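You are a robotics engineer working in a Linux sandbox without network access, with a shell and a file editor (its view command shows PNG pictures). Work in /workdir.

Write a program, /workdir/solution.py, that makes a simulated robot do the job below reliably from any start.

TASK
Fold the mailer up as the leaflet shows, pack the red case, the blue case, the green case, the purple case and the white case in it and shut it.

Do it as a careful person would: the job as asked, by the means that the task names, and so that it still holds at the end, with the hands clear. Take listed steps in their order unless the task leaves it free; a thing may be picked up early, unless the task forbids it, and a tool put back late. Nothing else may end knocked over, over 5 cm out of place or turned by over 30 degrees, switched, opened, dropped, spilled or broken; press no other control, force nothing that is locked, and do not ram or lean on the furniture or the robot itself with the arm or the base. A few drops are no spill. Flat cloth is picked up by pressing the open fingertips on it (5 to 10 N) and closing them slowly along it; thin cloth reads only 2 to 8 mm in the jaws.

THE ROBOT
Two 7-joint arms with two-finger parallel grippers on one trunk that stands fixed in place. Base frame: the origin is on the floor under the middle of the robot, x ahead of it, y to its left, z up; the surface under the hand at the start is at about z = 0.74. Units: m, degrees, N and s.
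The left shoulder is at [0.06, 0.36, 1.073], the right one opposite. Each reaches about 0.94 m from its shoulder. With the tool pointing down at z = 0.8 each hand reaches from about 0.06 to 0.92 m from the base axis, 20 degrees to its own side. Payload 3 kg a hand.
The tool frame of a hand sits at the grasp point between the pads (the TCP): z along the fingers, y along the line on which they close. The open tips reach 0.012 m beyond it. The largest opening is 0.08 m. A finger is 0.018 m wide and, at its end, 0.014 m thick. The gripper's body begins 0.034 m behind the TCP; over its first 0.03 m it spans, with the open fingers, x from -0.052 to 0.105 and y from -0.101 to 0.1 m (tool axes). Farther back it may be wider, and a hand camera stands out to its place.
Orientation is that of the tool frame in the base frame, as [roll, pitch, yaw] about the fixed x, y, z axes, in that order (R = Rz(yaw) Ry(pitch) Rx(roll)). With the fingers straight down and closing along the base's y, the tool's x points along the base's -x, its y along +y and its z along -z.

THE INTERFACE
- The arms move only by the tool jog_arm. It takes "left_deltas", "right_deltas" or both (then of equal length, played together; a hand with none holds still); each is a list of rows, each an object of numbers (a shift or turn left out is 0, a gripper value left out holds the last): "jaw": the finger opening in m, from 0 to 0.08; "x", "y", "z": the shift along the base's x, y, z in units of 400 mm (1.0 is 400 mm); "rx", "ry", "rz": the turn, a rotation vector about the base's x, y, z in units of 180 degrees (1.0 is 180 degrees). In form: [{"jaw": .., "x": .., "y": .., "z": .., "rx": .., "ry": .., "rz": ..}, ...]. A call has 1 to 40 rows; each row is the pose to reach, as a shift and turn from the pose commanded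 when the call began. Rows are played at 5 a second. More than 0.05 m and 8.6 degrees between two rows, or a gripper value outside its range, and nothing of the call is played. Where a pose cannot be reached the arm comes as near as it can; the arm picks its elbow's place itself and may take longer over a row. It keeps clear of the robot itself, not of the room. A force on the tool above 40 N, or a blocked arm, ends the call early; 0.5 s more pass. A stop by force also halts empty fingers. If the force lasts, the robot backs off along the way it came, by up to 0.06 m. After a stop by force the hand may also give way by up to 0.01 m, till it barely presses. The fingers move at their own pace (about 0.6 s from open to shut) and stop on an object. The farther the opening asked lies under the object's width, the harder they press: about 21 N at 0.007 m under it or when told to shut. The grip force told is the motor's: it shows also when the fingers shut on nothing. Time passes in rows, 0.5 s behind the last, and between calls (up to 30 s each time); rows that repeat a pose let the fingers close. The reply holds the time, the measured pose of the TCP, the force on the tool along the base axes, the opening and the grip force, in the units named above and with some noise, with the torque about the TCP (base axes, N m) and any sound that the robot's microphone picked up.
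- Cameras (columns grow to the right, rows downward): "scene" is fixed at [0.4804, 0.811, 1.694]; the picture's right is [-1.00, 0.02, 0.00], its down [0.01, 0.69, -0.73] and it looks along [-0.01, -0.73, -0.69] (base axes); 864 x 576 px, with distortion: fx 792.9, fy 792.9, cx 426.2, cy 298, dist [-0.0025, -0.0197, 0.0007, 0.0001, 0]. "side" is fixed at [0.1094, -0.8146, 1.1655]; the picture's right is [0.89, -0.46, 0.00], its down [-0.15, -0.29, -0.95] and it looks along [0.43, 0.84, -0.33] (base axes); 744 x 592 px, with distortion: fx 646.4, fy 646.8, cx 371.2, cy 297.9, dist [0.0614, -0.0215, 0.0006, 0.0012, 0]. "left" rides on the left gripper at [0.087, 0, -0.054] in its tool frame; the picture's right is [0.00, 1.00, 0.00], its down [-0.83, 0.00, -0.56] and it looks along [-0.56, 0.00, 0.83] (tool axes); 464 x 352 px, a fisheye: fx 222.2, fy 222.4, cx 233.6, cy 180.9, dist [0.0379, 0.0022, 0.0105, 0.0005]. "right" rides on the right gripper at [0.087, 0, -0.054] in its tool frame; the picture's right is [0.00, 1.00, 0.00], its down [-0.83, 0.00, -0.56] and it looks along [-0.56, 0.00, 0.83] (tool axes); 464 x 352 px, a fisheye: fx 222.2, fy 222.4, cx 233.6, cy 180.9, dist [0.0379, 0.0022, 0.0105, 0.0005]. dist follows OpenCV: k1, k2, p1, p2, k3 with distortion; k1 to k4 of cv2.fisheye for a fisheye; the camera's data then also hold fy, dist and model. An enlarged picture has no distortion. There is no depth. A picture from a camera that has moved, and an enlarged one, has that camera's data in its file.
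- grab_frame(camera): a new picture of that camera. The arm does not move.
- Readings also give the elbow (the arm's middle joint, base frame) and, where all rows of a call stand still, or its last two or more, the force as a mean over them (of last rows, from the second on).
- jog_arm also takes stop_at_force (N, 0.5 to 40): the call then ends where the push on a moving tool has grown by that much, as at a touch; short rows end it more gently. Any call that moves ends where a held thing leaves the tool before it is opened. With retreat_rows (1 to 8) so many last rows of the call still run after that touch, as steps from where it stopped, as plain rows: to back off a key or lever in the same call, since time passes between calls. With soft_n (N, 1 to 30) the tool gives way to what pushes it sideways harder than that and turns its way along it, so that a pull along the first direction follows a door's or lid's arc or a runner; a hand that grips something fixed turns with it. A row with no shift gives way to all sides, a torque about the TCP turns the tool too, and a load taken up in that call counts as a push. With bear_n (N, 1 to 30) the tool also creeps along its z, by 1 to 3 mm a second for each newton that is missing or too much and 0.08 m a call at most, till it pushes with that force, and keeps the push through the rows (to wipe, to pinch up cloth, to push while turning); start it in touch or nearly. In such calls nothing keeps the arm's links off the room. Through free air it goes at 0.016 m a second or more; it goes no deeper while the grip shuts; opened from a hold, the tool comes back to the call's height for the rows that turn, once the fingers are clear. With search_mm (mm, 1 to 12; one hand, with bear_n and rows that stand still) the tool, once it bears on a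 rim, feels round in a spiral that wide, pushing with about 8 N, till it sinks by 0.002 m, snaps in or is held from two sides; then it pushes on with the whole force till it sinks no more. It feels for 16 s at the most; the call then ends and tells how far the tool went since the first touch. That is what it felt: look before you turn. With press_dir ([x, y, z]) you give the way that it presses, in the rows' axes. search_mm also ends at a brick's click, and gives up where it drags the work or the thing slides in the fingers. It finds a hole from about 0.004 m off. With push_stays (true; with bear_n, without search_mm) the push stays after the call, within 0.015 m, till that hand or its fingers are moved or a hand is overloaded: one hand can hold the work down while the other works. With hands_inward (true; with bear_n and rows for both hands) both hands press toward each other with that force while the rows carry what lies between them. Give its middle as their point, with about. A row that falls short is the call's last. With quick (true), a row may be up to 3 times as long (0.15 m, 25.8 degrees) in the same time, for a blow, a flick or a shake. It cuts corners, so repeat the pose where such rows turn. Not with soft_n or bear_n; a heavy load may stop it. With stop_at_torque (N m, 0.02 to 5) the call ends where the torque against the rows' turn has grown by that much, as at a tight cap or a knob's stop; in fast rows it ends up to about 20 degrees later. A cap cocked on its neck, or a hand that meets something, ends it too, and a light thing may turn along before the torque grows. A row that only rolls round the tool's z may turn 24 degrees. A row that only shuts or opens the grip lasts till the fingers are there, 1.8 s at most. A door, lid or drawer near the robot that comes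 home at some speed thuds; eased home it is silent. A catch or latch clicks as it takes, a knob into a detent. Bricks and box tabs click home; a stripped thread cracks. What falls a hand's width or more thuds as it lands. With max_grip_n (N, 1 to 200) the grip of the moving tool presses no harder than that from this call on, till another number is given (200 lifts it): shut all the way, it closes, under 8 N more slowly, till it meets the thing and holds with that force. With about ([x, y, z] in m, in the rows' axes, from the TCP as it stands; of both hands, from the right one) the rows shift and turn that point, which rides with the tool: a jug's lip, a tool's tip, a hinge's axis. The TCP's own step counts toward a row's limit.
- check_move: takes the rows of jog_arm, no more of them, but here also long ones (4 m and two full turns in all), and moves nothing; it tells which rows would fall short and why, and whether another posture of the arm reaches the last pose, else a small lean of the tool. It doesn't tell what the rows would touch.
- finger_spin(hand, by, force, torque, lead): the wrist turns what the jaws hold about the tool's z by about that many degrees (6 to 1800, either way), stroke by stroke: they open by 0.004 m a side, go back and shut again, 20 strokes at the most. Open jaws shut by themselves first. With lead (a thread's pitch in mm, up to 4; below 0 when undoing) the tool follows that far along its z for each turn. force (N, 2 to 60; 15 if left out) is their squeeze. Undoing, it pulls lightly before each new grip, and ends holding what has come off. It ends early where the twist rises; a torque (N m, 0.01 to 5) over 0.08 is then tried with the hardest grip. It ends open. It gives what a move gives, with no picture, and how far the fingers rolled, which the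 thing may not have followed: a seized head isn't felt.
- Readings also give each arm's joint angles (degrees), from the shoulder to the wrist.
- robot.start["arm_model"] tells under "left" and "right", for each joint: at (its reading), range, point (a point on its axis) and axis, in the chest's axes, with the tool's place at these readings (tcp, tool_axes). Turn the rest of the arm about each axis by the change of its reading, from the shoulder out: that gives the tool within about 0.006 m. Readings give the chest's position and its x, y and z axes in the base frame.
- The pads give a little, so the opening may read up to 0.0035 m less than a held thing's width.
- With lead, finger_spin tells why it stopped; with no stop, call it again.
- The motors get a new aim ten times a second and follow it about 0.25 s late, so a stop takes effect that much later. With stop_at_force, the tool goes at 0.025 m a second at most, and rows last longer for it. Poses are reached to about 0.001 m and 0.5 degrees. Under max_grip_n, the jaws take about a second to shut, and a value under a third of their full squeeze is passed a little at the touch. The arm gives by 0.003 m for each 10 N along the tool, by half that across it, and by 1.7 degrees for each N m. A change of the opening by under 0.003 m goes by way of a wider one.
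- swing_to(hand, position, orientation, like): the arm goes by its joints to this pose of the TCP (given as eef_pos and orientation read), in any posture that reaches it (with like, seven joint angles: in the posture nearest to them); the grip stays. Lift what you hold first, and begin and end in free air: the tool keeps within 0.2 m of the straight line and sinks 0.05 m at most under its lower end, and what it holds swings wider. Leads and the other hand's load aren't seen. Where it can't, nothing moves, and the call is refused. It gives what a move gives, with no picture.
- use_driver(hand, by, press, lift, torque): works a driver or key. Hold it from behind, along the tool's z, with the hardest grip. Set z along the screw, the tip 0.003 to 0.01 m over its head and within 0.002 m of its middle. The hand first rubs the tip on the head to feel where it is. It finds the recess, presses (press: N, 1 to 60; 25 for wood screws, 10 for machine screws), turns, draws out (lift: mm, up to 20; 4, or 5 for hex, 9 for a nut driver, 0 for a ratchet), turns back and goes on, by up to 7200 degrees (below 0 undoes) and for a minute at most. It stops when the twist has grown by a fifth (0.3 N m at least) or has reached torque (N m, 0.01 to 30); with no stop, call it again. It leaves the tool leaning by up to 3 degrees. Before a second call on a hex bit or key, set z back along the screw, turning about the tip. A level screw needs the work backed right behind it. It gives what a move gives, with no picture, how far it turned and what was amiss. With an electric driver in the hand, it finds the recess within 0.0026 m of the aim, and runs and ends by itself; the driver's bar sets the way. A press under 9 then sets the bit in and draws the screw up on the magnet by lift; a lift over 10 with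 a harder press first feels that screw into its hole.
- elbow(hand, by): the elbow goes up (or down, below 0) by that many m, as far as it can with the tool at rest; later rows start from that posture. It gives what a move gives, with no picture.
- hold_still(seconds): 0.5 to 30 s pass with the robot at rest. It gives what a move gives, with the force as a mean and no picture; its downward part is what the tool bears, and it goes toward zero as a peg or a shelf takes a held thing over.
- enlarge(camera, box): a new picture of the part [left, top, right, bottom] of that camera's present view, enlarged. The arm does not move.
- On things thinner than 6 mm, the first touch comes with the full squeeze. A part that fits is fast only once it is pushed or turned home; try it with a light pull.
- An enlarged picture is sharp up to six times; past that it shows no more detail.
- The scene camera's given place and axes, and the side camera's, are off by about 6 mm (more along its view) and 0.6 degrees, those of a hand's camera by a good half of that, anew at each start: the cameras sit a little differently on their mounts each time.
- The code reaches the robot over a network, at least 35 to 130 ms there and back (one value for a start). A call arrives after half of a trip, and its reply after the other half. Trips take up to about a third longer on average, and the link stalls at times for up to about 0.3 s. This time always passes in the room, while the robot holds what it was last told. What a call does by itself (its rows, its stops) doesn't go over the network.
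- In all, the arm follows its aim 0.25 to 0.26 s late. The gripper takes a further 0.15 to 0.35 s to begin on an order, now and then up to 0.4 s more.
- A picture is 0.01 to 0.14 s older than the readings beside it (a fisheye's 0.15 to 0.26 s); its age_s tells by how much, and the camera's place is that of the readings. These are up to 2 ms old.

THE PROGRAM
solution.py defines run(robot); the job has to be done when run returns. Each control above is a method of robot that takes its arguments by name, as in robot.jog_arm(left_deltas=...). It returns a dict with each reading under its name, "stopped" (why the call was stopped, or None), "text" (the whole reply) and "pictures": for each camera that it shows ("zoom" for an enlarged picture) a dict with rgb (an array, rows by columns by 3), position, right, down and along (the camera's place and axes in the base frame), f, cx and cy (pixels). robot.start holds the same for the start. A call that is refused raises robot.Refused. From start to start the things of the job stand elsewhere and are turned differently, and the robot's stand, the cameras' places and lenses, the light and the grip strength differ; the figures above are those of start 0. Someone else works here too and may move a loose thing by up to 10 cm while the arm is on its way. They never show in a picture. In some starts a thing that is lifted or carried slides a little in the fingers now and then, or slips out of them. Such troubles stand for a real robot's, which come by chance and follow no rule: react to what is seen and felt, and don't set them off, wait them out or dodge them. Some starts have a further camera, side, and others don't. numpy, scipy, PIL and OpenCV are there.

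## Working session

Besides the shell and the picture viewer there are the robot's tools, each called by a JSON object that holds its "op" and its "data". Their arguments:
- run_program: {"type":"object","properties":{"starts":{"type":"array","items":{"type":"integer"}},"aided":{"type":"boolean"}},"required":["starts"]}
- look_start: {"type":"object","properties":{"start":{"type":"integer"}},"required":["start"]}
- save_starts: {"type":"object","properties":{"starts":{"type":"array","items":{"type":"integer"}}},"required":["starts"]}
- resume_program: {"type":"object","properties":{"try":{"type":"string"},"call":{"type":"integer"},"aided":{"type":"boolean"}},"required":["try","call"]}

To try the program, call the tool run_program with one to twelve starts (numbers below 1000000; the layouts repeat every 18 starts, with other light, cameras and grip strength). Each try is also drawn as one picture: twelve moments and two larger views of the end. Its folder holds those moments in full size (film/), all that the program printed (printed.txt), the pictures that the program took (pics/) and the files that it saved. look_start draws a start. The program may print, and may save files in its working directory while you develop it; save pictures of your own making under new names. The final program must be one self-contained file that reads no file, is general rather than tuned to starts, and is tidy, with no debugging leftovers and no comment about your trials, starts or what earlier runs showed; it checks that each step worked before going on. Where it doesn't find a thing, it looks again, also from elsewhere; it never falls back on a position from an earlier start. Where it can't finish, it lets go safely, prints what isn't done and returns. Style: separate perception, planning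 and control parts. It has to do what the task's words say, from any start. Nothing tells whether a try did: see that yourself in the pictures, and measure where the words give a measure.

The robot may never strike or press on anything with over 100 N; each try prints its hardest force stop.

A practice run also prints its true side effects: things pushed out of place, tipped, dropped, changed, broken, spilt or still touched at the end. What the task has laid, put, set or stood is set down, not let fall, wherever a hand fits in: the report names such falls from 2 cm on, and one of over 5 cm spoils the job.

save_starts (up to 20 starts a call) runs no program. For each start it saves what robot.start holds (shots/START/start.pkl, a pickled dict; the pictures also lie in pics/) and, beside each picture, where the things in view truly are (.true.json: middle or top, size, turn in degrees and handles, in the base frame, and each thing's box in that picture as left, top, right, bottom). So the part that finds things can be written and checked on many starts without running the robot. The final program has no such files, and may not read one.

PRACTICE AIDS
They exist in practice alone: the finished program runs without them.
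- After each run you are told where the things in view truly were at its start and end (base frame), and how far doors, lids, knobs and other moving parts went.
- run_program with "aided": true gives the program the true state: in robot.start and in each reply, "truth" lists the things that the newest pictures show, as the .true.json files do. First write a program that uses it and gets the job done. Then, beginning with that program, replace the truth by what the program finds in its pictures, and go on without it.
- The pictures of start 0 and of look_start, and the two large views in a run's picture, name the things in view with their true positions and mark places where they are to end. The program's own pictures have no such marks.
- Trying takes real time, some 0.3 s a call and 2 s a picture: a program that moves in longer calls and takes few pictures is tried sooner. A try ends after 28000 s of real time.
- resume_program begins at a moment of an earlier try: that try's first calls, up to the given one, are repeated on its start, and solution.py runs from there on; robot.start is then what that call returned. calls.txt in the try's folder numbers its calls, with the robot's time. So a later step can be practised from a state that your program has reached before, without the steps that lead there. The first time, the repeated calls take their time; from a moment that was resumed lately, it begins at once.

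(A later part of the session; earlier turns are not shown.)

```bash
cd /workdir; for e in 8 15 16 17 19 20 21; do for d in runs/0[0-5]*_start4; do if [ -f $d/solution.py ] && python3 - "$d/solution.py" dev/e$e.py <<'EOF'
import sys
sys.exit(0 if open(sys.argv[1]).read().rstrip().endswith(open(sys.argv[2]).read().rstrip()) else 1)
EOF
then last=$d; fi; done; echo "## e$e $last"; sed -E 's/ +/ /g; s/\[ /[/g; s/\|M[^|]*\|/|/' $last/log.txt | cut -c1-150; done 2>&1 | head -150
```

```text
## e8 runs/015_start4
pin t=12 |l [-44.6 -0.4 15.6] F[-5.9 -7.8 29.3] j0.0 | 
 push t=17 |r [142.5 0.6 12.9] F[13.9 0. -0.3] j0.1 | 
 pre 6.234682433355999
 rise t=23 |r [127.1 0.8 39.2] F[-0.4 0.4 0.3] j0.1 | rs=9
dx [-0.7 0. 0. ]
 free t=24 |r [148.3 0.3 34.2] F[0.6 0. -0.4] j0.1 | rs=9
 over t=30 |r [86. 0. 35.5] F[4.1 0.1 2.9] j0.1 | rbe=-1 rfe=-1 rs=135
 side t=49 |r [134.7 -0.9 90.6] F[0.2 -0.4 0.7] j0.1 | rbe=-1 rfe=-1 rs=81
pin t=61 |r [44.2 -0.2 15.6] F[1. -8.2 25.5] j0.1 | rbe=-1 rfe=-1 rs=81
 push t=65 |l [-142.3 0.5 12.7] F[-11.2 0.2 1.7] j0.0 | rbe=-1 rfe=-1 rs=81
 pre 4.017781040721019
 rise t=71 |l [-126.6 -0.4 40.1] F[-0.6 0.7 0.4] j0.0 | ls=5 rbe=-1 rfe=-1 rs=81
dx [-0.9 0. 0. ]
 free t=72 |l [-147.7 -0.5 35. ] F[1.1 -0.8 -0.2] j0.0 | ls=5 rbe=-1 rfe=-1 rs=81
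 over t=78 |l [-84.8 0.3 35.5] F[-2.8 -0.2 1.9] j0.0 | ls=134 rbe=-1 rfe=-1 rs=81
 side t=97 |l [-133. -1.4 89.4] F[-0.1 0.3 0.4] j0.0 | ls=80 rbe=-1 rfe=-1 rs=81
pin t=103 |r [71.5 0.5 14.9] F[2.2 -2.8 14.8] j0.1 | ls=80 rbe=-1 rfe=-1 rs=81
 earover t=110 |l [-65.5 -40.4 31. ] F[6.2 -0.9 6.8] j0.0 | lfe=106 ls=86 rbe=-1 rfe=-1 rs=81
 ear t=117 |l [-75.6 -82.8 76.3] F[0.8 -0.1 -0.4] j0.0 | lfe=62 ls=80 rbe=-1 rfe=-1 rs=81
 ! ['stopped in row 19 (right hand): the force on the tool passed its limit at 40 N (the readings are from after the stop); the commanded pose is now 
 earover t=122 |l [-82.1 85.6 28.8] F[-0.4 -0.3 -0.4] j0.0 | lbe=37 ls=87 rbe=-1 rfe=-1 rs=80
 ear t=130 |l [-79.8 81.1 77.6] F[0.7 0.1 0. ] j0.0 | lbe=30 rbe=-1 rfe=-1 rs=80
pin t=138 |l [-75.9 -0.5 15.1] F[-3.4 -3.3 16.3] j0.0 | lbe=30 lfe=61 ls=80 rbe=-1 rfe=-1 rs=80
 earover t=145 |r [76.6 -36. 27.1] F[-1. -2.6 3.2] j0.1 | lbe=30 lfe=61 ls=80 rfe=102 rs=73
 ear t=152 |r [76.4 -79.9 75.6] F[-0.5 -0.6 0.2] j0.1 | lbe=30 lfe=61 ls=80 rfe=59 rs=81
 ! ['stopped in row 23 (left hand): the force on the tool passed its limit at 40 N (the readings are from after the stop); the commanded pose is now t
 earover t=158 |r [69.7 67.8 25.5] F[0.3 -0.2 0.6] j0.1 | lfe=61 ls=80 rbe=-1 rs=82
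 ear t=166 |r [78.4 82.4 75.2] F[0.5 -0.1 0. ] j0.1 | lbe=30 lfe=61 ls=80 rbe=-1 rs=81
## e15 runs/024_start4
start t=177 |l [-58. -0.5 98.6] F[-0.9 0.8 -1.3] j20.0 |r [82.9 78.9 91.1] F[-0.3 -0. -0.5] j0.1 | lbe=89 lfe=94 ls=76 rbe=86 rs=77
pin t=186 |l [-48. 85.8 14.9] F[-6.7 -5.8 25.7] j79.8 | lbe=89 ls=76 rbe=86
low t=190 |r [-0.9 -150.6 12.4] F[0.6 -1.3 1.3] j35.9 | lbe=89 ls=76 rfe=85
 push u=6.9 t=195 |r [-1. -142.7 12.5] F[1.6 -7.9 1.3] j35.7 | lbe=89 ls=76 rfe=85
 lifted t=198 |r [0.9 -141.5 17.8] F[2. -6.3 2.2] j35.5 | fw=5 iw=2 lbe=89 ls=76 rfe=85 wt=3
 swapped t=201 |r [3. -140.9 17.7] F[0.6 -4.5 0.9] j36.3 | fw=5 iw=2 lbe=89 ls=76 rfe=85 wt=3
 both t=202 |r [0.5 -139.6 12.4] F[2.1 -9.7 3.1] j36.2 | fw=5 iw=2 lbe=89 ls=76 rfe=85 wt=3
 curl (13, 14) t=204 |r [0.4 -132.5 34. ] F[0.7 -9.3 0.6] j36.2 | fw=14 iw=10 lbe=89 ls=76 rfe=85 wt=12
 curl (16, 35) t=206 |r [0.5 -120.8 48.7] F[2.4 -8. 3.1] j36.2 | fw=19 iw=14 lbe=89 lfe=94 ls=76 wt=25
 curl (18, 55) t=207 |r [0.3 -105.5 55.1] F[1. -4.4 0.8] j36.2 | fw=19 iw=13 lbe=89 lfe=94 ls=76 wt=49
 curl (20, 75) t=209 |r [-1. -94.8 54.5] F[-0. -5.5 2.3] j36.2 | fw=34 iw=8 lbe=89 lfe=94 rfe=85 wt=52
 curl (22, 95) t=210 |r [-0.7 -84.3 49.1] F[0. -5.7 2.4] j36.2 | fw=34 iw=8 lbe=89 lfe=94 rfe=85 wt=86
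 curl (40, 92) t=212 |r [-0.9 -73.6 51.4] F[0.2 -4.4 2.4] j36.2 | fw=48 iw=8 lbe=89 lfe=94 rfe=85 wt=89
 curl (58, 86) t=214 |r [-0.5 -60.8 54.4] F[-1. -2.2 3.1] j36.2 | fw=66 iw=6 lbe=89 lfe=94 rfe=88 wt=83
dwelt t=224 |r [-0.3 -60.5 54.5] F[-0.9 -2.5 2.2] j36.2 | fw=67 iw=6 lbe=89 lfe=94 rfe=88 wt=82
rel t=228 |r [0.4 -147. 110.5] F[0. -0.2 0.1] j36.2 | fw=37 iw=2 lbe=89 ls=76 rbe=86 wt=47
## e16 runs/026_start4
start t=228 |l [-49.5 84.6 14.9] F[-3.4 0.8 27.3] j80.1 |r [-4. -151.4 110.3] F[0.3 0. 0.2] j35.9 | fw=29 iw=2 lbe=89 ls=76 rbe=86 wt=54
slab t=232 |r [62.9 -136.2 27.9] F[-0.2 0.4 -0.1] j28.1 | fw=29 iw=2 lbe=89 ls=76 rfe=86 wt=54
push t=234 |r [63.3 -101.4 38.9] F[2.5 -6.2 4. ] j27.4 | fw=64 lbe=89 ls=76 rfe=86 wt=50
push t=235 |r [62.8 -85.8 41.6] F[0.4 -4.6 -0.6] j27.5 | fw=91 lbe=89 rfe=100 rs=78 wt=50
push t=237 |r [63.6 -81.8 46.8] F[1.3 -6.5 -4.4] j27.1 | bw=3 fw=93 lbe=89 rfe=103 rs=78 wt=49
push t=238 |r [65.7 -73.9 45.5] F[5.3 -14.5 -2.7] j26.1 | bw=2 fw=95 lbe=89 rfe=121 rs=77 wt=44
push t=240 |r [67.7 -53.6 45.5] F[11.5 -15.9 -2.1] j25.9 | bw=3 fw=107 iw=-4 lbe=89 ls=66 rfe=151 rs=65 wt=17
down t=241 |r [67.7 -52.3 42.8] F[9.7 -14.5 0.2] j26.1 | fw=110 iw=-4 lbe=89 ls=61 rfe=152 rs=61 wt=14
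down t=242 |r [67.2 -49.5 41.4] F[11.9 -11.6 6.5] j26.6 | fw=116 iw=-4 lbe=89 ls=53 rfe=156 rs=53 wt=3
down t=244 |r [66.9 -46.4 40.2] F[9.9 -9.4 14.8] j27.0 | fw=121 iw=-4 lbe=89 ls=47 rfe=159 rs=47 wt=-6
down t=245 |r [66.4 -45.2 39.2] F[10.4 -10.8 20.6] j27.3 | fw=125 iw=-4 lbe=89 ls=40 rfe=155 rs=40 wt=-12
## e17 runs/027_start4
start t=239 |l [-49.4 84.7 14.9] F[-3. 1.2 27.3] j80.1 |r [62.6 -49.6 50.6] F[-0.1 -2.4 5.5] j27.7 | fw=90 iw=6 lbe=89 rfe=126 rs=86 wt=83
[62.6 -61.3 36.2]
lift t=240 |r [62.8 -46.6 49.3] F[-0.2 -3.2 3.2] j32.1 | fw=91 iw=4 lbe=89 rfe=112 rs=85 wt=79
press t=242 |r [62.9 -43.5 50.1] F[2.8 -4.9 12.3] j31.5 | fw=92 iw=11 lbe=89 rfe=114 rs=86 wt=78
lift t=243 |r [62.7 -46.1 49.6] F[1.2 -0.6 3. ] j32.2 | fw=91 iw=5 lbe=89 rfe=103 rs=86 wt=78
press t=245 |r [62.4 -43.3 48. ] F[0.8 -2.8 9.9] j31.5 | fw=92 iw=12 lbe=89 rfe=104 rs=88 wt=82
down t=246 |r [62.4 -42.8 46.8] F[1.5 -6.3 12.8] j31.5 | fw=91 iw=14 lbe=89 rfe=103 rs=89 wt=84
down t=248 |r [62.1 -42.3 44.4] F[3.4 -7.3 19.5] j31.5 | fw=91 iw=20 lbe=89 rfe=103 rs=90 wt=84
down t=249 |r [62.1 -41.5 44.3] F[3.5 -11. 28.9] j31.6 | fw=91 iw=24 lbe=89 rfe=102 rs=90 wt=83
down t=250 |r [61.8 -40.9 38.6] F[1.7 -8.7 24.9] j32.9 | fw=91 iw=44 lbe=89 rfe=102 rs=90 wt=76
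down t=252 |r [62.1 -41.2 25.7] F[-0.2 -1.5 6. ] j32.5 | fw=91 iw=40 lbe=89 rfe=94 rs=90 wt=97
## e19 runs/031_start4
start t=252 |l [-50.3 84. 15.2] F[-2.2 0.8 2.4] j79.8 |r [62.1 -41.6 44.5] F[0.6 -5.9 12.8] j32.0 | fw=91 iw=21 lbe=89 ls=92 rfe=99 rs=89 wt=85
lift t=256 |r [62. -44.5 50.1] F[2.2 -0.3 2.8] j32.1 | fw=81 iw=15 lbe=89 lfe=93 ls=85 rbe=86 rfe=88 rs=85 wt=82
down z28 J32 t=258 |r [61.7 -40.1 41.9] F[0. 1.3 5.8] j31.8 | fw=86 iw=25 lbe=89 lfe=94 ls=92 rbe=86 rfe=90 rs=90 wt=94
1.0
down z21 J31 t=260 |r [61.5 -40.7 35.7] F[-0.4 0.2 8.1] j32.0 | fw=87 iw=38 lbe=89 lfe=92 ls=92 rbe=86 rfe=89 rs=89 wt=93
0.6
down z14 J30 t=262 |r [62.1 -42. 27.1] F[-0.2 0.9 6.3] j30.5 | fw=88 iw=41 lbe=89 lfe=90 ls=90 rbe=86 rfe=89 rs=90 wt=98
2.6
down z8 J30 t=263 |r [61.9 -42.6 20.7] F[0.1 -0.5 5.7] j30.8 | fw=89 iw=47 lbe=89 ls=90 rbe=86 rfe=89 rs=90 wt=98
2.3
down z5 J30 t=265 |r [62. -43.4 17. ] F[0.4 -0.8 3.8] j30.8 | fw=89 iw=48 lbe=89 lfe=90 ls=90 rbe=86 rfe=89 rs=90 wt=98
3.2
shut z5 J26 t=266 |r [62.3 -45. 15.4] F[0.1 0.2 1.4] j27.3 | fw=89 iw=54 lbe=89 lfe=90 ls=90 rbe=86 rfe=89 rs=90 wt=98
5.6
shut z5 J22 t=268 |r [62. -47.2 15.5] F[-0.3 0.3 1.6] j24.5 | fw=88 iw=59 lbe=89 lfe=89 ls=90 rbe=86 rfe=89 rs=90 wt=97
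10.8
shut z5 J18 t=269 |r [61.3 -49.1 16.1] F[0.1 -1.9 0.8] j20.0 | fw=88 iw=80 lbe=89 lfe=89 ls=88 rbe=86 rfe=89 rs=88 wt=84
12.1
shut z5 J14 t=271 |r [61.6 -50.5 16. ] F[0.2 -1.1 1.1] j15.6 | fw=89 iw=96 lbe=89 lfe=89 ls=87 rbe=86 rfe=89 rs=87 wt=74
6.2
shut z5 J0 t=272 |r [61.9 -51.9 15.6] F[-0.2 0. -0.3] j9.4 | fw=90 iw=109 lbe=89 lfe=90 ls=88 rbe=86 rfe=90 rs=88 wt=71
18.9
shut z5 J0 t=274 |r [61.9 -51.8 15.6] F[-0.3 -0.2 -0.3] j9.4 | fw=90 iw=109 lbe=89 lfe=90 ls=88 rbe=86 rfe=90 rs=88 wt=71
18.2
shut z5 J0 t=275 |r [62.5 -53.8 16.1] F[-0. 0.6 -0.2] j9.4 | fw=90 iw=109 lbe=89 lfe=90 ls=88 rbe=86 rfe=90 rs=88 wt=71
18.1
open t=277 |r [62.5 -53.9 16.1] F[0.6 0.2 0.4] j19.8 | fw=89 iw=103 lbe=89 lfe=89 ls=88 rbe=86 rfe=89 rs=88 wt=75
## e20 runs/035_start4
start t=274 |l [-118.1 38.6 133.5] F[-0.8 0.6 -0.9] j79.6 |r [62.5 -53.7 15.7] F[0.4 0.2 -0.3] j9.2 | fw=90 iw=110 lbe=89 ls=88 rbe=86 rfe=90 rs=88 wt
up t=276 |r [62.4 -53. 19.8] F[0. -0.4 0.3] j15.9 | fw=89 iw=98 lbe=89 ls=87 rbe=85 rfe=89 rs=88 wt=72
sq t=278 |r [62.3 -53.1 19.7] F[-0.8 -0.6 1.1] j9.4 | fw=90 iw=109 lbe=89 ls=88 rbe=85 rfe=90 rs=88 wt=71
15.5
press t=280 |r [62. -52.3 19.2] F[0.9 -3. 12.5] j9.4 | fw=90 iw=108 lbe=89 ls=88 rbe=85 rfe=90 rs=88 wt=73
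press t=281 |r [62. -52.3 18.7] F[2.6 -4. 14.3] j9.2 | fw=90 iw=104 lbe=89 ls=88 rbe=85 rfe=90 rs=88 wt=77
 ! ['heard: click, click']
press t=282 |r [61.8 -52.4 18.3] F[2.2 -3.4 17.6] j9.2 | fw=90 iw=100 lbe=89 ls=88 rbe=85 rfe=90 rs=88 wt=80
press t=283 |r [61.8 -52.1 16.6] F[0.1 -5.2 19.1] j9.3 | fw=90 iw=100 lbe=89 ls=88 rbe=85 rfe=90 rs=88 wt=80
press t=285 |r [61.6 -52.2 15.1] F[2.7 -6.5 21. ] j9.2 | fw=90 iw=100 lbe=89 ls=88 rbe=85 rfe=90 rs=88 wt=80
press t=286 |r [61.6 -51.9 15. ] F[2. -9.4 27.6] j9.2 | fw=90 iw=100 lbe=89 ls=88 rbe=85 rfe=90 rs=88 wt=80
up t=290 |r [61.6 -52.5 90. ] F[-0.6 0.2 -0.2] j24.1 | fw=89 iw=99 lbe=89 ls=88 rbe=85 rfe=89 rs=88 wt=80
press t=294 |r [-0.1 -41.4 51.4] F[1.5 -0.2 10. ] j0.0 | fw=89 iw=99 lbe=89 ls=88 rbe=85 rfe=90 rs=88 wt=80
press t=295 |r [-0.1 -40.6 50.6] F[2.7 -2.5 17.6] j0.0 | fw=90 iw=97 lbe=89 ls=88 rbe=85 rfe=91 rs=88 wt=82
press t=296 |r [-0.2 -40.4 50.3] F[2.7 -2.8 21.4] j0.0 | fw=91 iw=96 lbe=89 ls=88 rbe=85 rfe=91 rs=88 wt=83
up t=298 |r [0.8 -42.2 90.2] F[0.4 0.8 0.7] j0.0 | fw=89 iw=95 lbe=89 ls=88 rbe=85 rfe=89 rs=88 wt=83
wait t=304 |r [0.4 -42.2 90.1] F[0.1 -0.1 -0.5] j0.0 | fw=89 iw=95 lbe=89 ls=88 rbe=85 rfe=89 rs=88 wt=83
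## e21 runs/036_start4
start t=304 |l [-114.9 37.9 133.5] F[-0.8 0.6 -0.9] j79.6 |r [2. -44.6 89.6] F[0.4 0.2 -0.3] j0.0 | fw=89 iw=95 lbe=89 ls=88 rbe=85 rfe=89 rs=88 wt=83
pin t=311 |l [-65.5 156.9 15. ] F[-6.4 -8.5 28.9] j0.0 | lbe=89 ls=88 rbe=85 rs=88
 push t=321 |r [132.2 156.9 12.8] F[14.7 -1.3 1.6] j0.0 | lbe=89 ls=88 rbe=85 rs=88
 pre 9.156014278815718
 rise t=327 |r [118.7 156.3 31.9] F[-0.3 1.1 -0.1] j0.0 | lbe=89 ls=88 rbe=85 rlw=10 rs=88
du 1.2
 free t=328 |r [137.2 154.9 28. ] F[-0.9 0.1 0.1] j0.0 | lbe=89 ls=88 rbe=85 rlw=10 rs=88
 90 t=332 |r [104.2 154.7 34. ] F[3.8 0.7 0.5] j0.0 | lbe=89 ls=88 rbe=85 rlw=91 rs=88
 105 t=333 |r [99.8 154.8 33.7] F[3.2 0.8 0. ] j0.0 | lbe=89 ls=88 rbe=85 rlw=104 rs=88
 120 t=334 |r [93.9 155.2 32.1] F[4.1 0.6 2.1] j0.0 | lbe=89 ls=88 rbe=85 rlw=121 rs=88
 135 t=336 |r [88.5 154.7 29. ] F[3.2 0.4 2.3] j0.0 | lbe=89 ls=88 rbe=85 rlw=137 rs=88
 150 t=337 |r [85.1 155. 25.5] F[2.6 -0.7 1.8] j0.0 | lbe=89 ls=88 rbe=85 rlw=151 rs=88
 165 t=338 |r [82.6 155.3 20.6] F[3.4 -0.5 2.9] j0.0 | lbe=89 ls=88 rbe=85 rlw=165 rs=88
 180 t=339 |r [81.9 155.1 17.9] F[2.8 -3.1 8. ] j0.0 | lbe=89 ls=88 rbe=85 rlw=172 rs=88
 folded t=354 |r [122.4 155.3 98.2] F[0.4 0.6 -0.5] j0.0 | lbe=89 ls=88 rbe=85 rlw=103 rs=88
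pin t=362 |r [59.7 156.3 14.7] F[0.3 -10.2 29.7] j0.0 | lbe=89 ls=88 rbe=85 rlw=103 rs=88
 push t=371 |l [-128.8 156.3 12.3] F[-13.4 -1.6 4.8] j0.0 | lbe=89 ls=88 rbe=85 rlw=103 rs=88
 pre 6.097024786328774
 rise t=377 |l [-120. 156.4 33.3] F[-9.6 -0.1 3.3] j0.0 | lbe=89 llw=48 ls=88 rbe=85 rlw=103 rs=88
du -2.2
 free t=379 |l [-132.7 155.8 27.7] F[0.7 1. 0.1] j0.0 | lbe=89 llw=20 ls=88 rbe=85 rlw=103 rs=88
 90 t=382 |l [-99.9 155.4 33.2] F[-3.5 -1.2 0.2] j0.0 | lbe=89 llw=93 ls=88 rbe=85 rlw=103 rs=88
 105 t=384 |l [-95.3 155.8 33.4] F[-5.3 0.1 0.4] j0.0 | lbe=89 llw=106 ls=88 rbe=85 rlw=103 rs=88
 120 t=385 |l [-90.3 155.7 32. ] F[-3.8 0.5 1.3] j0.0 | lbe=89 llw=121 ls=88 rbe=85 rlw=103 rs=88
 135 t=386 |l [-85.1 155.4 29. ] F[-4.1 1.4 1.2] j0.0 | lbe=89 llw=138 ls=88 rbe=85 rlw=103 rs=88
 150 t=387 |l [-80.9 155.3 24.3] F[-2.4 1.4 1.7] j0.0 | lbe=89 llw=155 ls=88 rbe=85 rlw=103 rs=88
 folded t=401 |l [-123.1 153.7 97.6] F[0. -0.2 -0.1] j0.0 | lbe=89 llw=92 ls=88 rbe=85 rlw=103 rs=88
end t=402 |l [-122.4 154. 97.8] F[0.5 -0.8 -0.7] j0.0 |r [62.1 154.1 93.1] F[0.3 -0.8 0. ] j0.0 | lbe=89 llw=92 ls=88 rbe=85 rlw=103 rs=88
```

```bash
cd /workdir; for r in 019 020 025; do d=runs/${r}_start4; echo "## $d"; sed -n '/^def run/,$p' $d/solution.py; sed -E 's/ +/ /g; s/\[ /[/g; s/\|M[^|]*\|/|/' $d/log.txt | cut -c1-150; done; tail -3 runs/027_start4/calls.txt | cut -c1-200; head -3 runs/027_start4/calls.txt| cut -c1-200
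```

```text
## runs/019_start4
def run(robot):
    b=B(robot); b.frame(); b.st('start')
    def pc():
        b.pic('r','right'); t=b.th.get('purple case')
        if t: log('   purple',b.M.T@(np.array(t['centre'])*1000-b.o),t['yaw'])
    pc()
    s=1;f=-1;h='right'; R=slab(s); m=np.array([s,-f,1]); r=30
    def pt(t): return (earpt(t,r,35)+(3,0,0))*m
    p=pt(0)+(12*s,0,0); log(p)
    b.go(right=(p+(0,0,50),R,0)); b.st('above'); pc()
    b.go(right=(p,R)); b.st('down'); pc()
    b.snap('x','side',(120,-90,20),250)
start t=149 |l [-56.1 0.3 15. ] F[-6.4 -2.6 17.5] j19.7 |r [129.8 0. 110.2] F[0.4 0.2 -0.3] j0.0 | lbe=89 lfe=94 ls=76 rbe=-1 rfe=-1 rs=81
 purple [157.5 -161.9 13. ] -25.0
[124.6 -83.5 35. ]
above t=150 |l [-56. 0.4 14.9] F[-6.3 -3. 19.4] j19.7 |r [126.3 -83.3 85.1] F[-0.7 0.2 0.4] j0.0 | lbe=89 lfe=94 ls=76 rfe=-1 rs=81
 purple [147.8 -126.5 13. ] -22.0
down t=151 |l [-55.9 0.4 14.9] F[-3.7 -3.8 19.1] j19.7 |r [124.5 -83.4 38.4] F[-0.7 -1.3 10.6] j0.0 | lbe=89 lfe=94 ls=76 rfe=-1 rs=81
 purple [142.4 -110.7 14. ] -21.0
## runs/020_start4
def run(robot):
    b=B(robot); b.frame(); b.st('start')
    ear(b,1,-1); ear(b,1,1)
    fl(b,'left'); b.frame()
    b.go(right=[((100,-100,130),slab(1)),((0,-150,130),tool(-90))],left=((-50,85,110),slab(-1),80))
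    lower(b,'right',(-50,-153,0),tool(-90)); b.st('low')
    pin2(b,'left',(-50,85),slab(-1),80,28)
    c=pry(b,'right',(0,1,0),82,top=20,n=11)
    R=tool(-90); x=b.cur('right')[0][0]
    def P(yf,zt): return ((x,yf-9.2,zt+12.2),R)
    for yf,zt in ((-120,38),(-105,48),(-95,52)):
        b.go(right=[P(yf,zt)],step=3); b.st('raise',['right'])
    b.snap('up','side',(0,-40,40),350)
    b.go(right=[P(-120,56),P(-140,110)],step=15); b.st('rel',['right'])
    b.snap('rel','side',(0,-40,40),350)
    R=slab(1); x=68; J=50
    def Q(yi,zt,j=J): return ((x,yi-j/2,zt+12.2),R,j)
    b.go(right=[Q(-160,110),Q(-160,30)]); b.st('slab',['right'])
    for yi,zt in ((-135,32),(-110,48),(-85,56),(-70,60),(-55,60),(-42,56),(-32,48),(-28,42)):
        b.go(right=[Q(yi,zt)],step=3); b.st('push',['right'])
        if yi in(-70,-42,-28): b.snap('push%d'%yi,'side',(30,-40,40),250)
start t=149 |l [-56.1 0.3 15. ] F[-6.4 -2.6 17.5] j19.7 |r [129.8 0. 110.2] F[0.4 0.2 -0.3] j0.0 | lbe=89 lfe=94 ls=76 rbe=-1 rfe=-1 rs=81
 earover t=155 |r [77.3 -43.2 41. ] F[-0.7 -0.7 0.1] j0.0 | lbe=89 lfe=94 ls=76 rfe=148 rs=78
 ear t=162 |r [82.9 -79.8 90.4] F[-0.6 0.1 -0.2] j0.0 | lbe=89 lfe=94 ls=76 rfe=86 rs=77
 earover t=169 |r [77.3 42.2 41.2] F[0.3 0.7 -0.2] j0.0 | lbe=89 lfe=94 ls=76 rbe=148 rfe=86 rs=79
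 ear t=176 |r [83.2 78. 91.4] F[0.4 0. -0.1] j0.0 | lbe=89 lfe=94 ls=76 rbe=86 rs=78
low t=185 |l [-49.9 86.1 112.1] F[-0.1 -0.5 0.5] j80.0 |r [-50.2 -152.4 12.4] F[-0.5 -1. -0.6] j0.0 | lbe=89 lfe=94 ls=76
pin t=190 |l [-49.4 86.3 15. ] F[-6.2 -5.8 26.2] j79.8 | lbe=89 lfe=94 ls=76
 push t=196 |r [-50.5 -143.2 12.8] F[0.4 -11. 2.7] j0.0 | lbe=89 lfe=94 ls=76
 pre 3.9410644369818613
 rise t=199 |r [-50.3 -138.4 39.5] F[-0.7 -5.5 -0.2] j0.0 | fw=11 iw=7 lbe=89 lfe=94 ls=76 wt=8
raise t=201 |r [-50.1 -130. 51.1] F[-0.8 -1.6 0.2] j0.0 | lbe=89 lfe=94 ls=76
 ! ['right hand out of reach, approached as far as the arm can: row 2 (row 2: the arm would meet the other arm; short by 0.004 m and 0.0 degrees)']
raise t=202 |r [-50.1 -130.2 51. ] F[-0. 0.3 -1.1] j0.0 | lbe=89 lfe=94 ls=76
 ! ['right hand out of reach, approached as far as the arm can: row 2 (row 2: the arm would meet the other arm; short by 0.006 m and 0.0 degrees)']
raise t=203 |r [-50.2 -130.2 51. ] F[0.2 -0.7 0.4] j0.0 | lbe=89 lfe=94 ls=76
rel t=205 |r [-50. -174.1 108.8] F[-0.8 0.3 -0.1] j0.0 | lbe=89 lfe=94 ls=76 rbe=86
slab t=208 |r [68.6 -210.5 30.6] F[-0.3 0.2 -0.2] j49.5 | lbe=89 ls=76 rbe=86
push t=211 |r [67.7 -186.5 30.6] F[0.6 0.3 -0.7] j49.5 | lbe=89 ls=76 rbe=86 rfe=86
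push t=214 |r [68.8 -161.1 46.8] F[1.1 1. 0.2] j49.5 | lbe=89 ls=76 rfe=86
push t=216 |r [67.8 -135.3 54.8] F[0.8 0.2 0.1] j49.5 | lbe=89 ls=76 rfe=86
push t=218 |r [68.1 -121.3 59.3] F[0.8 -0.7 0.2] j49.5 | lbe=89 ls=76 rfe=86
push t=220 |r [68.3 -106.8 59. ] F[-0. -0.1 0.2] j49.5 | lbe=89 ls=76 rfe=86
push t=221 |r [69.1 -93.1 54.9] F[-0. -0.2 -0.3] j49.5 | lbe=89 ls=76 rfe=86
push t=223 |r [66.8 -82.8 50.5] F[-3.8 -0.5 5.2] j49.7 | lbe=89 rfe=100 rs=82
push t=224 |r [64.1 -76.9 46.9] F[-6.5 2.5 10. ] j50.0 | lbe=89 rfe=114 rs=91
## runs/025_start4
def run(robot):
    b=B(robot); b.frame(); b.st('start'); x=62
    def T(y,z,J=28,rho=10):
        Q=rot('x',rho); return (np.array([x,y,z])+Q@np.array([0,-J/2-13,12.2]),Q@slab(1),J)
    b.go(right=[T(-105,100),T(-105,48)]); b.st('slab',['right'])
    S=[(37,47,2),(55,68,6),(68,84,6),(80,88,6),(90,86,4)]
    for a,c in zip(S,S[1:]):
        b.go(right=[T(*(chain(*s,26)+(2,0))) for s in np.linspace(a,c,7)[1:]]); b.st('push',['right'])
        if c[0]>60: b.snap('p','side',(50,-50,40),200)
    for z in (36,30,24,18):
        b.go(right=[T(-19,z,rho=np.interp(z,[20,42],[0,10]))],step=2); b.st('down',['right'])
        if z in(30,18): b.snap('p','side',(50,-50,40),200)
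start t=228 |l [-49.5 84.6 14.9] F[-3.4 0.8 27.3] j80.1 |r [-4. -151.4 110.3] F[0.3 0. 0.2] j35.9 | fw=29 iw=2 lbe=89 ls=76 rbe=86 wt=54
slab t=231 |r [62.8 -132.3 54.9] F[-0.2 0.3 -0.2] j28.1 | fw=29 iw=2 lbe=89 ls=76 rfe=86 wt=54
push t=233 |r [62.1 -85.7 67.1] F[-0.9 -1. -0.7] j27.8 | fw=53 iw=3 lbe=89 ls=76 rfe=86 wt=75
push t=235 |r [62.7 -66.9 58.7] F[0.7 -1.9 3. ] j27.8 | fw=68 iw=5 lbe=89 rfe=92 rs=77 wt=85
push t=237 |r [62.7 -56.2 53.5] F[0.5 -1.8 4.7] j27.8 | fw=81 iw=6 lbe=89 rfe=112 rs=81 wt=84
push t=239 |r [62.7 -49.3 50.6] F[-0.2 -2.2 5.5] j27.8 | fw=90 iw=6 lbe=89 rfe=126 rs=86 wt=83
down t=240 |r [62.7 -47.2 50.1] F[0.2 -5. 10.7] j27.5 | fw=92 iw=6 lbe=89 rfe=130 rs=88 wt=83
down t=241 |r [62.7 -46.6 50.2] F[2.5 -7.2 21.2] j27.4 | fw=92 iw=6 lbe=89 rfe=130 rs=88 wt=84
down t=243 |r [62.6 -45.6 50.5] F[3.8 -12.4 33.8] j26.6 | fw=93 iw=6 lbe=89 rfe=131 rs=89 wt=84
 ! ['stopped in row 2 (right hand): the force on the tool passed its limit at 44 N (the readings are from after the stop); the commanded pose is now t
down t=244 |r [63.1 -43.3 51.9] F[0.2 0.7 3.8] j29.6 | fw=92 iw=6 lbe=89 rfe=111 rs=87 wt=83
105 250.3 s jog_arm
106 251.5 s jog_arm
107 251.6 s enlarge
1 3.3 s jog_arm
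2 5.0 s jog_arm
3 6.8 s jog_arm
```

```bash
cd /workdir; for r in 039 041 042 045 050 051 052; do d=runs/${r}_start4; echo "## $d"; sed -E 's/ +/ /g; s/\[ /[/g' $d/log.txt | cut -c1-170 | head -24; done
```

```text
## runs/039_start4
start t=402 |l [-124. 149.5 97.7] F[-0.7 0.8 -1.1] j0.0 |r [60.4 149.8 92.3] F[-0.2 -0.1 -1. ] j0.1 |M[0. 0. 2.] -75.0 t0 | llw=92 rlw=103
dragged t=411 |r [-1.2 -69.7 15. ] F[-0.4 2.4 6.3] j49.2 |M[-1.2 -70.1 1. ] -74.0 t0 | 
handle g36.6 M[0.2 -0.5 0. ] t=421 |l [-55.4 -51.5 29.6] F[1. 0.1 -0.1] j9.1 |M[-0.4 2.2 2. ] -74.0 t0 | rlw=103
tilted t=422 |l [-55.4 -53.9 29.6] F[-0.1 1.5 0.3] j9.5 |M[-0.4 2.2 6. ] -74.0 t4 | rlw=103
 over t=424 |r [40.5 195.8 19.5] F[0.8 -0.9 1.8] j74.5 |M[-0.7 1.2 6. ] -74.0 t4 | bw=-2 l=-1 rlw=103
 bite du -11.4 g3.1 M[0.7 -0.2 0. ] t=425 |r [42. 195.7 20.3] F[2.3 6.9 1. ] j57.6 |M[-0.6 -1.9 5. ] -74.0 t3 | bw=-1 l=-1 rlw=103
 down g5.0 M[-0.9 -0.4 -2. ] t=427 |r [43. 189.6 18.2] F[3.6 13.5 3.1] j58.2 |M[-0.4 -5.1 2. ] -74.0 t1 | bw=-3 l=5 lf=12 rlw=103
 press g4.4 M[-5.1 0. -1.8] t=429 |r [43.4 189.5 14.7] F[4.6 7.8 12. ] j57.8 |M[-0.4 -5.1 2. ] -75.0 t1 | bw=-3 l=2 lf=18 rlw=103
 30 g13.2 M[-4.2 -0.5 -1.4] t=431 |r [43.4 188.3 16.9] F[7.4 8.6 13. ] j56.7 |M[-0.4 -5.1 2. ] -75.0 t1 | bw=-3 l=2 lf=27 rlw=103
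 60 g4.4 M[-1.5 -0.3 -2. ] t=434 |r [43. 182.6 23.9] F[4.9 8.4 14. ] j47.5 |M[-0.4 -5.1 2. ] -74.0 t1 | bw=-4 l=3 lf=58 rlw=103
 90 g0.0 M[-0.2 -0.6 0.4] t=437 |r [42.2 173.4 25.7] F[4. 10.6 10.4] j35.1 |M[-0.4 -5.1 2. ] -74.0 t1 | bw=-4 l=3 lf=94 rlw=103
 111 g0.1 M[-0.4 -1. 0.4] t=439 |r [41.7 167.7 25.1] F[1.9 9.3 12.8] j24.7 |M[-1.1 -3.8 2. ] -75.0 t1 | bw=-4 l=3 lf=117 rlw=103
 back t=444 |r [40.9 182.2 22.6] F[2.9 -0.7 14.7] j55.3 |M[-0.8 -2.9 3. ] -75.0 t1 | bw=-5 l=4 lf=65 rlw=103
 done t=446 |r [41.1 181.7 102.6] F[-0.2 0.2 -0.3] j55.6 |M[-0.7 1.2 5. ] -74.0 t3 | bw=-2 lf=65 rlw=103
## runs/041_start4
start t=446 |l [-55.1 -55.5 29.7] F[-0.9 0.6 -0.9] j9.3 |r [41.9 179.8 102.8] F[-0.1 -0.2 -0.3] j55.6 |M[0. 0. 5.] -74.0 t4 | lbe=89 lf=66 rlw=103
at t=448 |r [60. 163. 23.] F[0.7 0.2 0.4] j80.0 |M[0. 0. 5.] -74.0 t4 | bw=-2 lf=66 rlw=103
up t=454 |l [-54.5 -53.9 29.4] F[0. -1.8 2.5] j9.3 |r [61.1 53. 137.7] F[-0.8 1.3 0.8] j80.0 |M[0.7 -1.2 2. ] -74.0 t0 | lbe=89 l=12 lf=66 rlw=103
rel t=457 |r [61.3 164.8 143.4] F[-0.1 0.4 -0.8] j80.0 |M[0. 0. 2.] -74.0 t0 | lbe=89 lf=66 rlw=103
rest t=460 |l [-55.3 -56.2 118.3] F[-0.2 -0.3 -0.4] j30.4 |r [61.7 165.2 143.7] F[0.3 -0.4 -0.2] j80.0 |M[0. 0. 1.] -74.0 t0 | lbe=89 lf=66 rlw=103
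touch [-85. -66.3 49.5] t=466 |l [-84. -66.2 49.5] F[-0.3 1.5 0.5] j0.0 |M[0. 0. 1.] -74.0 t0 | lbe=89 lf=66 rlw=103
pin t=467 |l [-83.5 -66.3 48.9] F[-3.3 -1.1 20.9] j0.0 |M[0. 0. 2.] -74.0 t0 | lbe=89 lf=66 rlw=103
 ! ['stopped in row 6 (right hand): the force on the tool passed its limit at 40 N (the readings are from after the stop); the commanded pose is now the measured one']
vert t=469 |l [-83.5 -66.5 49.2] F[0.5 -1.2 0.2] j0.0 |r [63.9 157.1 19.4] F[0.7 -0.9 1.8] j79.7 |M[0.3 1. 2. ] -74.0 t0 | l=-3 lf=64 rbe=86 rlw=103
 ! ['stopped in row 20 (right hand): the force on the tool passed its limit at 42 N (the readings are from after the stop); the commanded pose is now the measured on']
slid t=474 |r [70.4 79.9 97.1] F[0.3 0. 0.2] j79.9 |M[-8.3 -28.8 3. ] -81.0 t1 | lbe=89 l=5 lf=34 rbe=86 rlw=103
 ! ['stopped in row 2 (left hand): the force on the tool passed its limit at 40 N (the readings are from after the stop); the commanded pose is now the measured one']
al 70 t=475 |r [68.9 68.8 103.7] F[-1.1 -0.6 1.7] j79.9 |M[-12.3 -46.4 11. ] -81.0 t9 | lbe=89 l=4 lf=43 rlw=103
al 55 t=476 |r [65. -18.6 100.2] F[0.1 -1.3 0.1] j79.9 |M[-33.6 -124.6 5. ] -88.0 t9 | bw=28 lbe=80 llw=92 l=4 lf=43 rbe=86 rlw=103
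al 42 t=478 |r [65. -28.9 91.7] F[-0.7 0.4 1. ] j79.9 |M[-44.4 -132.9 3. ] -91.0 t7 | bw=29 lbe=80 llw=92 l=4 lf=46 rbe=86 rlw=103
al 33 t=479 |r [65.2 -34.8 83.4] F[0.5 -0.3 -1. ] j79.9 |M[-46.6 -140.6 2. ] -91.0 t4 | bw=29 lbe=80 llw=92 l=4 lf=48 rbe=86 rlw=103
al 26 t=481 |r [66.3 -37.5 77.8] F[0.3 -0.2 0.5] j79.9 |M[-47. -145.7 1. ] -92.0 t3 | bw=29 lbe=80 llw=92 l=4 lf=50 rbe=86 rlw=103
## runs/042_start4
start t=467 |l [-83.8 -66.4 48.8] F[-3.7 -0.5 19.7] j0.0 |r [61.4 164.8 143.9] F[0.4 0.2 -0.3] j79.9 |M[0. 0. 2.] -74.0 t0 | lbe=89 lf=66 rlw=103
vert t=472 |l [-83.2 -67.8 48.6] F[-3. -3.3 20.2] j0.0 |r [64.6 13.2 142.9] F[-0.7 1.3 -0.3] j79.9 |M[1.9 -0.6 5. ] -75.0 t3 | llw=92 l=9 lf=55 rlw=103
slid t=474 |r [63.5 17.1 112.8] F[0.5 0.9 3. ] j79.9 |M[1.9 -0.6 1. ] -75.0 t0 | l=7 lf=80 rbe=89 rlw=103
al 70 t=475 |r [63.6 -3.4 109.9] F[0.2 2. 2.6] j79.9 |M[2.6 -1.8 2. ] -75.0 t1 | l=15 lf=66 rlw=103
al 55 t=477 |r [63.8 -19.4 102.8] F[-1.1 2.3 2.1] j79.9 |M[2.6 -1.8 2. ] -75.0 t1 | llw=92 l=32 lf=66 rlw=103
al 42 t=478 |r [64.7 -27.2 97.1] F[4.1 6.6 6.6] j79.9 |M[4. -4.3 1. ] -77.0 t0 | llw=92 l=38 lf=62 rlw=103
al 33 t=480 |r [65. -29.6 94.8] F[2.9 10.9 17.7] j79.9 |M[3.7 -5.2 1. ] -77.0 t0 | llw=92 l=40 lf=56 rlw=103
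al 26 t=482 |r [64.4 -38.2 79.9] F[-0.3 0.2 2.5] j79.9 |M[2.7 2.3 1. ] -85.0 t0 | l=59 lf=52 rlw=103
## runs/045_start4
start t=474 |l [-83.8 -67.3 48.7] F[-2.4 1.6 18.9] j0.0 |r [61.6 18.5 111.9] F[0.1 0.5 1.6] j79.9 |M[0. 0. 2.] -75.0 t0 | l=8 lf=81 rbe=89 rlw=103
seated t=476 |l [-83.7 -67.4 48.7] F[-1.5 0.2 20.8] j0.0 |r [62. -1.9 102. ] F[-0.3 0.1 8.4] j79.9 |M[0.7 -1.2 1. ] -75.0 t0 | llw=92 l=23 lf=66 rlw=103
left off t=481 |l [-191.5 -20.1 122.4] F[0.4 -0. -0.3] j0.0 |r [61.9 -2. 101.3] F[0. 0. 7.2] j79.9 |M[0.7 -1.2 1. ] -75.0 t0 | llw=92 l=23 lf=66 rbe=90 rlw=103
40 t=483 |r [62.5 -19.2 74.8] F[0.5 0.2 4.6] j79.9 |M[0.3 1. 1. ] -75.0 t0 | l=46 lf=66 rbe=90 rlw=103
19 t=485 |r [62.2 -24.7 75.8] F[0.4 3. 8.3] j79.9 |M[-0.4 -9.2 1. ] -78.0 t0 | l=55 lf=54 rbe=90 rlw=103
f 62 g3.9 M[6.4 1.5 -0.8] t=486 |r [62.4 -19.5 73.6] F[0.7 0.1 12.1] j70.1 |M[0.1 -11.4 1. ] -79.0 t0 | l=51 lf=79 rbe=90 rlw=103
f 78 g3.0 M[5.1 1. -1.4] t=488 |r [62.6 -18.1 72.2] F[1. -0.9 11.3] j64.4 |M[-0.2 -12.4 1. ] -79.0 t0 | l=51 lf=91 rbe=90 rlw=103
 ! ['stopped in row 3 (right hand): the held thing left the tool; the commanded pose is now the measured one']
f 90 g1.5 M[0.3 0.4 0. ] t=489 |r [62.7 -16.1 73.1] F[-0.6 -0. 3.1] j59.5 |M[-0.5 -13.3 1. ] -78.0 t0 | bw=90 l=50 lf=89 rbe=90 rlw=103
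f 103 g22.7 M[7.2 2. -1.6] t=490 |r [62. -14.4 71.4] F[4.2 0. 14.9] j58.7 |M[-1.4 -13.1 1. ] -78.0 t0 | bw=86 l=55 lf=89 rbe=89 rlw=103
al 17 g22.2 M[7.5 -0.2 -2.4] t=491 |r [61.9 -14.3 69.2] F[3.3 -0.9 14.5] j58.7 |M[-1.4 -13.1 1. ] -78.0 t0 | bw=84 l=59 lf=89 rbe=89 rlw=103
al 15 g22.8 M[8.1 -0.1 -2.8] t=492 |r [61.5 -15.3 67.1] F[1.1 0.4 15.1] j58.7 |M[-1.4 -13.1 1. ] -78.0 t0 | bw=84 l=61 lf=89 rbe=89 rlw=103
al 13 g22.0 M[8.6 0.4 -2.7] t=493 |r [61.3 -16.5 65.3] F[1.8 -0.5 16. ] j58.6 |M[-2.4 -12.8 1. ] -78.0 t0 | l=62 lf=90 rbe=89 rlw=103
## runs/050_start4
start t=481 |l [-192.2 -18.9 122.3] F[-0.8 0.5 -1. ] j0.0 |r [61.3 -0.7 101.2] F[-0.1 -0.8 7.6] j79.9 |M[0. 0. 1.] -75.0 t0 | llw=92 l=23 lf=66 rlw=103
over t=484 |l [-77.3 2.6 140.8] F[0.8 0.7 1.9] j0.0 |r [61.3 -1.5 97.9] F[-0.1 0.7 -0.8] j79.9 |M[1. -0.3 2. ] -75.0 t0 | llw=92 l=31 lf=66 rlw=103
20 t=488 |l [-77.5 -40.2 88. ] F[-0.1 0. 1. ] j0.0 |r [62.7 -30.5 72.9] F[1.4 -0.4 -0.4] j79.9 |M[0.7 -1.2 2. ] -76.0 t0 | llw=92 l=70 lf=66 rlw=103
D t=489 |r [62.7 -30.2 69.2] F[-0. -0.8 3. ] j79.8 |M[0.7 -1.2 1. ] -76.0 t0 | llw=92 l=73 lf=66 rlw=103
left off t=490 |l [-191.4 -19.5 128.8] F[0.2 0.3 0.8] j0.0 |r [62.8 -30.2 69. ] F[0.9 0.1 2.3] j79.9 |M[0.7 -1.2 1. ] -76.0 t0 | l=73 lf=66 rlw=103
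f 62 g0.1 M[0.8 -0.1 -0.3] t=492 |r [62. -23.1 66.7] F[-0. -0.4 1.9] j64.9 |M[0.4 -2.2 1. ] -76.0 t0 | l=74 lf=68 rlw=103
f 78 g0.5 M[0.6 -0.1 0. ] t=494 |r [62.6 -22.2 63.9] F[0.5 -0. 0.7] j60.4 |M[0.5 1.9 1. ] -75.0 t0 | l=76 lf=68 rlw=103
f 90 g0.5 M[0.5 0.1 0. ] t=495 |r [61.6 -21.6 63.8] F[-0.1 -0.2 2.5] j55.8 |M[-0.6 5.3 1. ] -75.0 t0 | l=76 lf=68 rlw=103
f 103 g0.5 M[0.1 0.1 0.2] t=497 |r [62. -19.3 62.8] F[0. -1. 2.] j50.5 |M[-0.6 9.5 1. ] -74.0 t0 | l=78 lf=65 rlw=103
al 17 g0.8 M[-0.3 -0.3 0.6] t=498 |r [62.9 -20.9 60.6] F[0.5 -1.1 3.4] j50.5 |M[-0.1 11.4 1. ] -75.0 t0 | l=79 lf=60 rlw=103
al 15 g1.1 M[-2.7 -0.1 0.3] t=499 |r [62.7 -21.7 59.6] F[1.6 -2.7 8.8] j50.8 |M[-0.1 11.4 1. ] -75.0 t0 | l=80 lf=57 rlw=103
al 13 g0.4 M[-2.7 0.6 0.1] t=500 |r [62.3 -21.6 57.8] F[-0. -4. 9.6] j50.6 |M[-0.5 13.6 1. ] -74.0 t0 | l=81 lf=56 rlw=103
## runs/051_start4
start t=490 |l [-191.7 -21.8 128.8] F[-0.7 0.6 -0.9] j0.0 |r [62.5 -27.8 68.9] F[0.5 -0.2 1.7] j79.9 |M[0. 0. 1.] -76.0 t0 | bw=91 l=73 lf=66 rlw=103
ready t=492 |r [61.1 -30.6 69.2] F[0.3 -0.4 1.4] j79.9 |M[-0.7 -2.9 1. ] -77.0 t0 | bw=90 l=64 lf=66 rlw=103
f 62 g3.2 M[2.6 -0. 0.2] t=494 |r [61.8 -24.7 72.4] F[-0.2 1.2 3.9] j72.1 |M[-0.2 -5.1 1. ] -78.0 t0 | l=62 lf=76 rlw=103
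f 74 g3.9 M[2.5 0.2 -0.3] t=495 |r [61.6 -23.7 69.8] F[0.5 -0.6 3. ] j66.6 |M[-0.2 -5.1 1. ] -78.0 t0 | l=62 lf=89 rlw=103
f 86 g3.9 M[1.8 0.3 -1.1] t=496 |r [61.5 -22.5 67.8] F[0.6 -0. 4.3] j61.5 |M[-0.5 -6.1 1. ] -77.0 t0 | l=62 lf=100 rlw=103
f 96 g2.7 M[1.7 0.2 0.1] t=497 |r [62.2 -21.5 66.4] F[-0.4 0.5 3.1] j57.5 |M[0.5 -6.3 1. ] -77.0 t0 | l=64 lf=108 rlw=103
 ! ['stopped in row 3 (right hand): the held thing left the tool; the commanded pose is now the measured one']
f 106 g2.7 M[0.8 0.2 -0.4] t=498 |r [62.3 -19.5 66.1] F[-0.6 0.2 0.8] j50.3 |M[0.5 -6.3 1. ] -77.0 t0 | l=64 lf=121 rlw=103
al 24 g4.0 M[2.7 0.4 -0.5] t=500 |r [61.5 -16.7 70.4] F[-0.3 0.1 5.9] j51.0 |M[-0.5 -6.1 1. ] -77.0 t0 | l=63 lf=120 rlw=103
al 22 g4.0 M[2.1 0.3 -0.1] t=501 |r [61.8 -17.5 69.6] F[0.1 0.4 4.6] j51.0 |M[-0.5 -6.1 1. ] -77.0 t0 | l=66 lf=120 rlw=103
al 19 g4.9 M[3.5 0.1 -0.3] t=502 |r [61.4 -17.8 68.2] F[0.2 -0.7 6.5] j51.0 |M[-0.5 -6.1 1. ] -77.0 t0 | l=68 lf=119 rlw=103
al 16 g6.1 M[4.9 0.6 -0.2] t=503 |r [61.5 -18.7 67.3] F[0.6 -0.4 8.8] j51.8 |M[-0.5 -6.1 1. ] -77.0 t0 | l=69 lf=118 rlw=103
al 13 g8.4 M[6.3 0.6 -0.4] t=504 |r [61.4 -19.4 65.3] F[0.4 1. 10.5] j52.1 |M[-0.5 -6.1 1. ] -77.0 t0 | l=72 lf=117 rlw=103
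## runs/052_start4
start t=504 |l [-190.5 -19. 128.8] F[-0.8 0.6 -0.9] j0.0 |r [62.1 -12.2 65.1] F[0.5 -0.2 10.2] j52.3 |M[0. 0. 1.] -77.0 t0 | bw=87 llw=92 l=72 lf=117 rlw=103
al 15 g6.8 M[4.5 -0. 0.4] t=506 |r [62.5 -17.1 58.1] F[0.3 0.1 7.2] j58.0 |M[0. 0. 1.] -77.0 t0 | bw=89 llw=92 l=82 lf=99 rlw=103
al 13 g7.3 M[4.1 0.4 0. ] t=507 |r [62.4 -18. 56.4] F[-1.8 -1.3 8.5] j58.3 |M[0. 0. 1.] -77.0 t0 | bw=90 llw=92 l=83 lf=98 rlw=103
al 11 g7.0 M[5.1 0.2 -0.1] t=508 |r [62. -18.1 55.3] F[1.5 -1.7 9. ] j58.0 |M[0. 0. 1.] -77.0 t0 | bw=89 llw=92 l=85 lf=96 rlw=103
open t=510 |r [62.6 -21. 53.8] F[-0.5 1.3 3.1] j64.2 |M[1. -0.2 1. ] -77.0 t0 | bw=89 l=89 lf=90 rlw=103
al 7 t=511 |r [62.2 -20.1 55.4] F[1. -1. 8.7] j64.0 |M[-0.2 -1. 1. ] -77.0 t0 | bw=89 l=92 lf=88 rlw=103
al 4 t=512 |r [62.3 -20.1 54. ] F[1.3 -0.8 9. ] j64.0 |M[-0.2 -1. 1. ] -77.0 t0 | bw=89 l=94 lf=86 rlw=103
al 1 t=513 |r [62.2 -20.2 53.5] F[1.3 -1. 13.6] j63.5 |M[-0.2 -1. 1. ] -77.0 t0 | bw=89 l=94 lf=86 rlw=103
al -1 t=514 |r [62.2 -19.9 53.1] F[1.7 -1.6 17.1] j63.6 |M[-0.2 -1. 1. ] -77.0 t0 | bw=89 l=94 lf=85 rlw=103
al -3 t=515 |r [62. -18.8 52.4] F[2.6 -4.2 20.3] j63.4 |M[0. 0. 1.] -77.0 t0 | bw=89 l=95 lf=85 rlw=103
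up t=519 |r [62.7 -23.7 126.4] F[0. 0. 0.2] j64.0 |M[-0.2 -1. 1. ] -77.0 t0 | llw=92 l=93 lf=86 rlw=103
up t=519 |r [62.7 -23.7 126.4] F[0. 0. 0.2] j64.0 |M[-0.2 -1. 1. ] -77.0 t0 | llw=92 l=93 lf=86 rlw=103
later t=530 |r [62.6 -23.6 126.4] F[0.4 0.7 -0.2] j64.0 |M[-0.2 -1. 1. ] -77.0 t0 | llw=92 l=93 lf=86 rlw=103
```

```bash
cd /workdir; grep -h -i "mean" runs/0[34]*/log.txt | head -3 | cut -c1-300; python3 - <<'EOF'
import pickle
st=pickle.load(open('/workdir/shots/4/start.pkl','rb')); print(st['text'][:900])
EOF
grep -h "!" runs/*/log.txt | sed -E 's/[0-9.]+/N/g' | sort | uniq -c | sort -rn | head -12 | cut -c1-260
```

```text
left_mean force: [0.07, 0.17, -0.01]
right_mean force: [-0.23, -0.39, 0.46]
['left_mean force: [0.13, 0.17, -0.23]', 'right_mean force: [0.18, -0.13, -0.09]'] 0.0362
time: 0.0
left_eef_pos: [0.6067, 0.2891, 1.0677]
left_orientation: [180.0, 0.0, -180.0]
left_wrist_force: [0.2, 0.3, -0.9]
left_moment: [0.0, 0.04, 0.01]
left_opening: 0.0802
left_grasp_force: 0.1
left_joint angles: [3.3, 0.9, 4.1, 118.0, -0.1, 61.1, 7.4]
left_elbow: [0.1478, 0.3461, 1.3874]
right_eef_pos: [0.6629, -0.1714, 0.9921]
right_orientation: [180.0, 0.0, -180.0]
right_wrist_force: [0.7, 0.4, 0.2]
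right_moment: [0.0, -0.02, -0.02]
right_opening: 0.0799
right_grasp_force: 0.0
right_joint angles: [12.9, 18.8, 4.9, 105.4, -1.9, 55.9, 18.6]
right_elbow: [0.2307, -0.3121, 1.3455]
chest position: [-0.0, 0.0002, 1.0731]
chest axes: [[1.0, 0.0, 0.0], [0.0, 1.0, 0.0], [0.0, 0.0, 1.0]]
     45    ! ['stops so far: N, the hardest at N N']
      9    ! ['stops so far: N, the hardest at N N', "stopped in row N (right hand): the force on the tool changed by as much as was asked; the commanded pose now lies on the row's line, as far along as the tool got"]
      9    ! ['stopped in row N (right hand): the force on the tool passed its limit at N N (the readings are from after the stop); the commanded pose is now the measured one']
      7    ! ['the right forearm leant on something, up to N N']
      6    ! ['right hand out of reach, approached as far as the arm can: row N (row N: the arm would meet the other arm; short by N m and N degrees)']
      4    ! ['stopped in row N (left hand): the force on the tool passed its limit at N N (the readings are from after the stop); the commanded pose is now the measured one']
      3    ! ["stopped in row N (right hand): the force on the tool changed by as much as was asked; the commanded pose now lies on the row's line, as far along as the tool got"]
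      2    ! ['stopped in row N (right hand): the held thing left the tool; the commanded pose is now the measured one']
      2    ! ['left hand out of reach, approached as far as the arm can: row N (row N: the arm would meet the other arm; short by N m and N degrees)']
      2    ! ["right hand out of reach, approached as far as the arm can: row N (row N: the arm can't take that pose from this posture; short by N m and N degrees)"]
      1    ! ['the right forearm leant on something, up to N N', 'stopped in row N (right hand): the arm was blocked; the commanded pose is now the measured one']
      1    ! ['the left forearm leant on something, up to N N']
```

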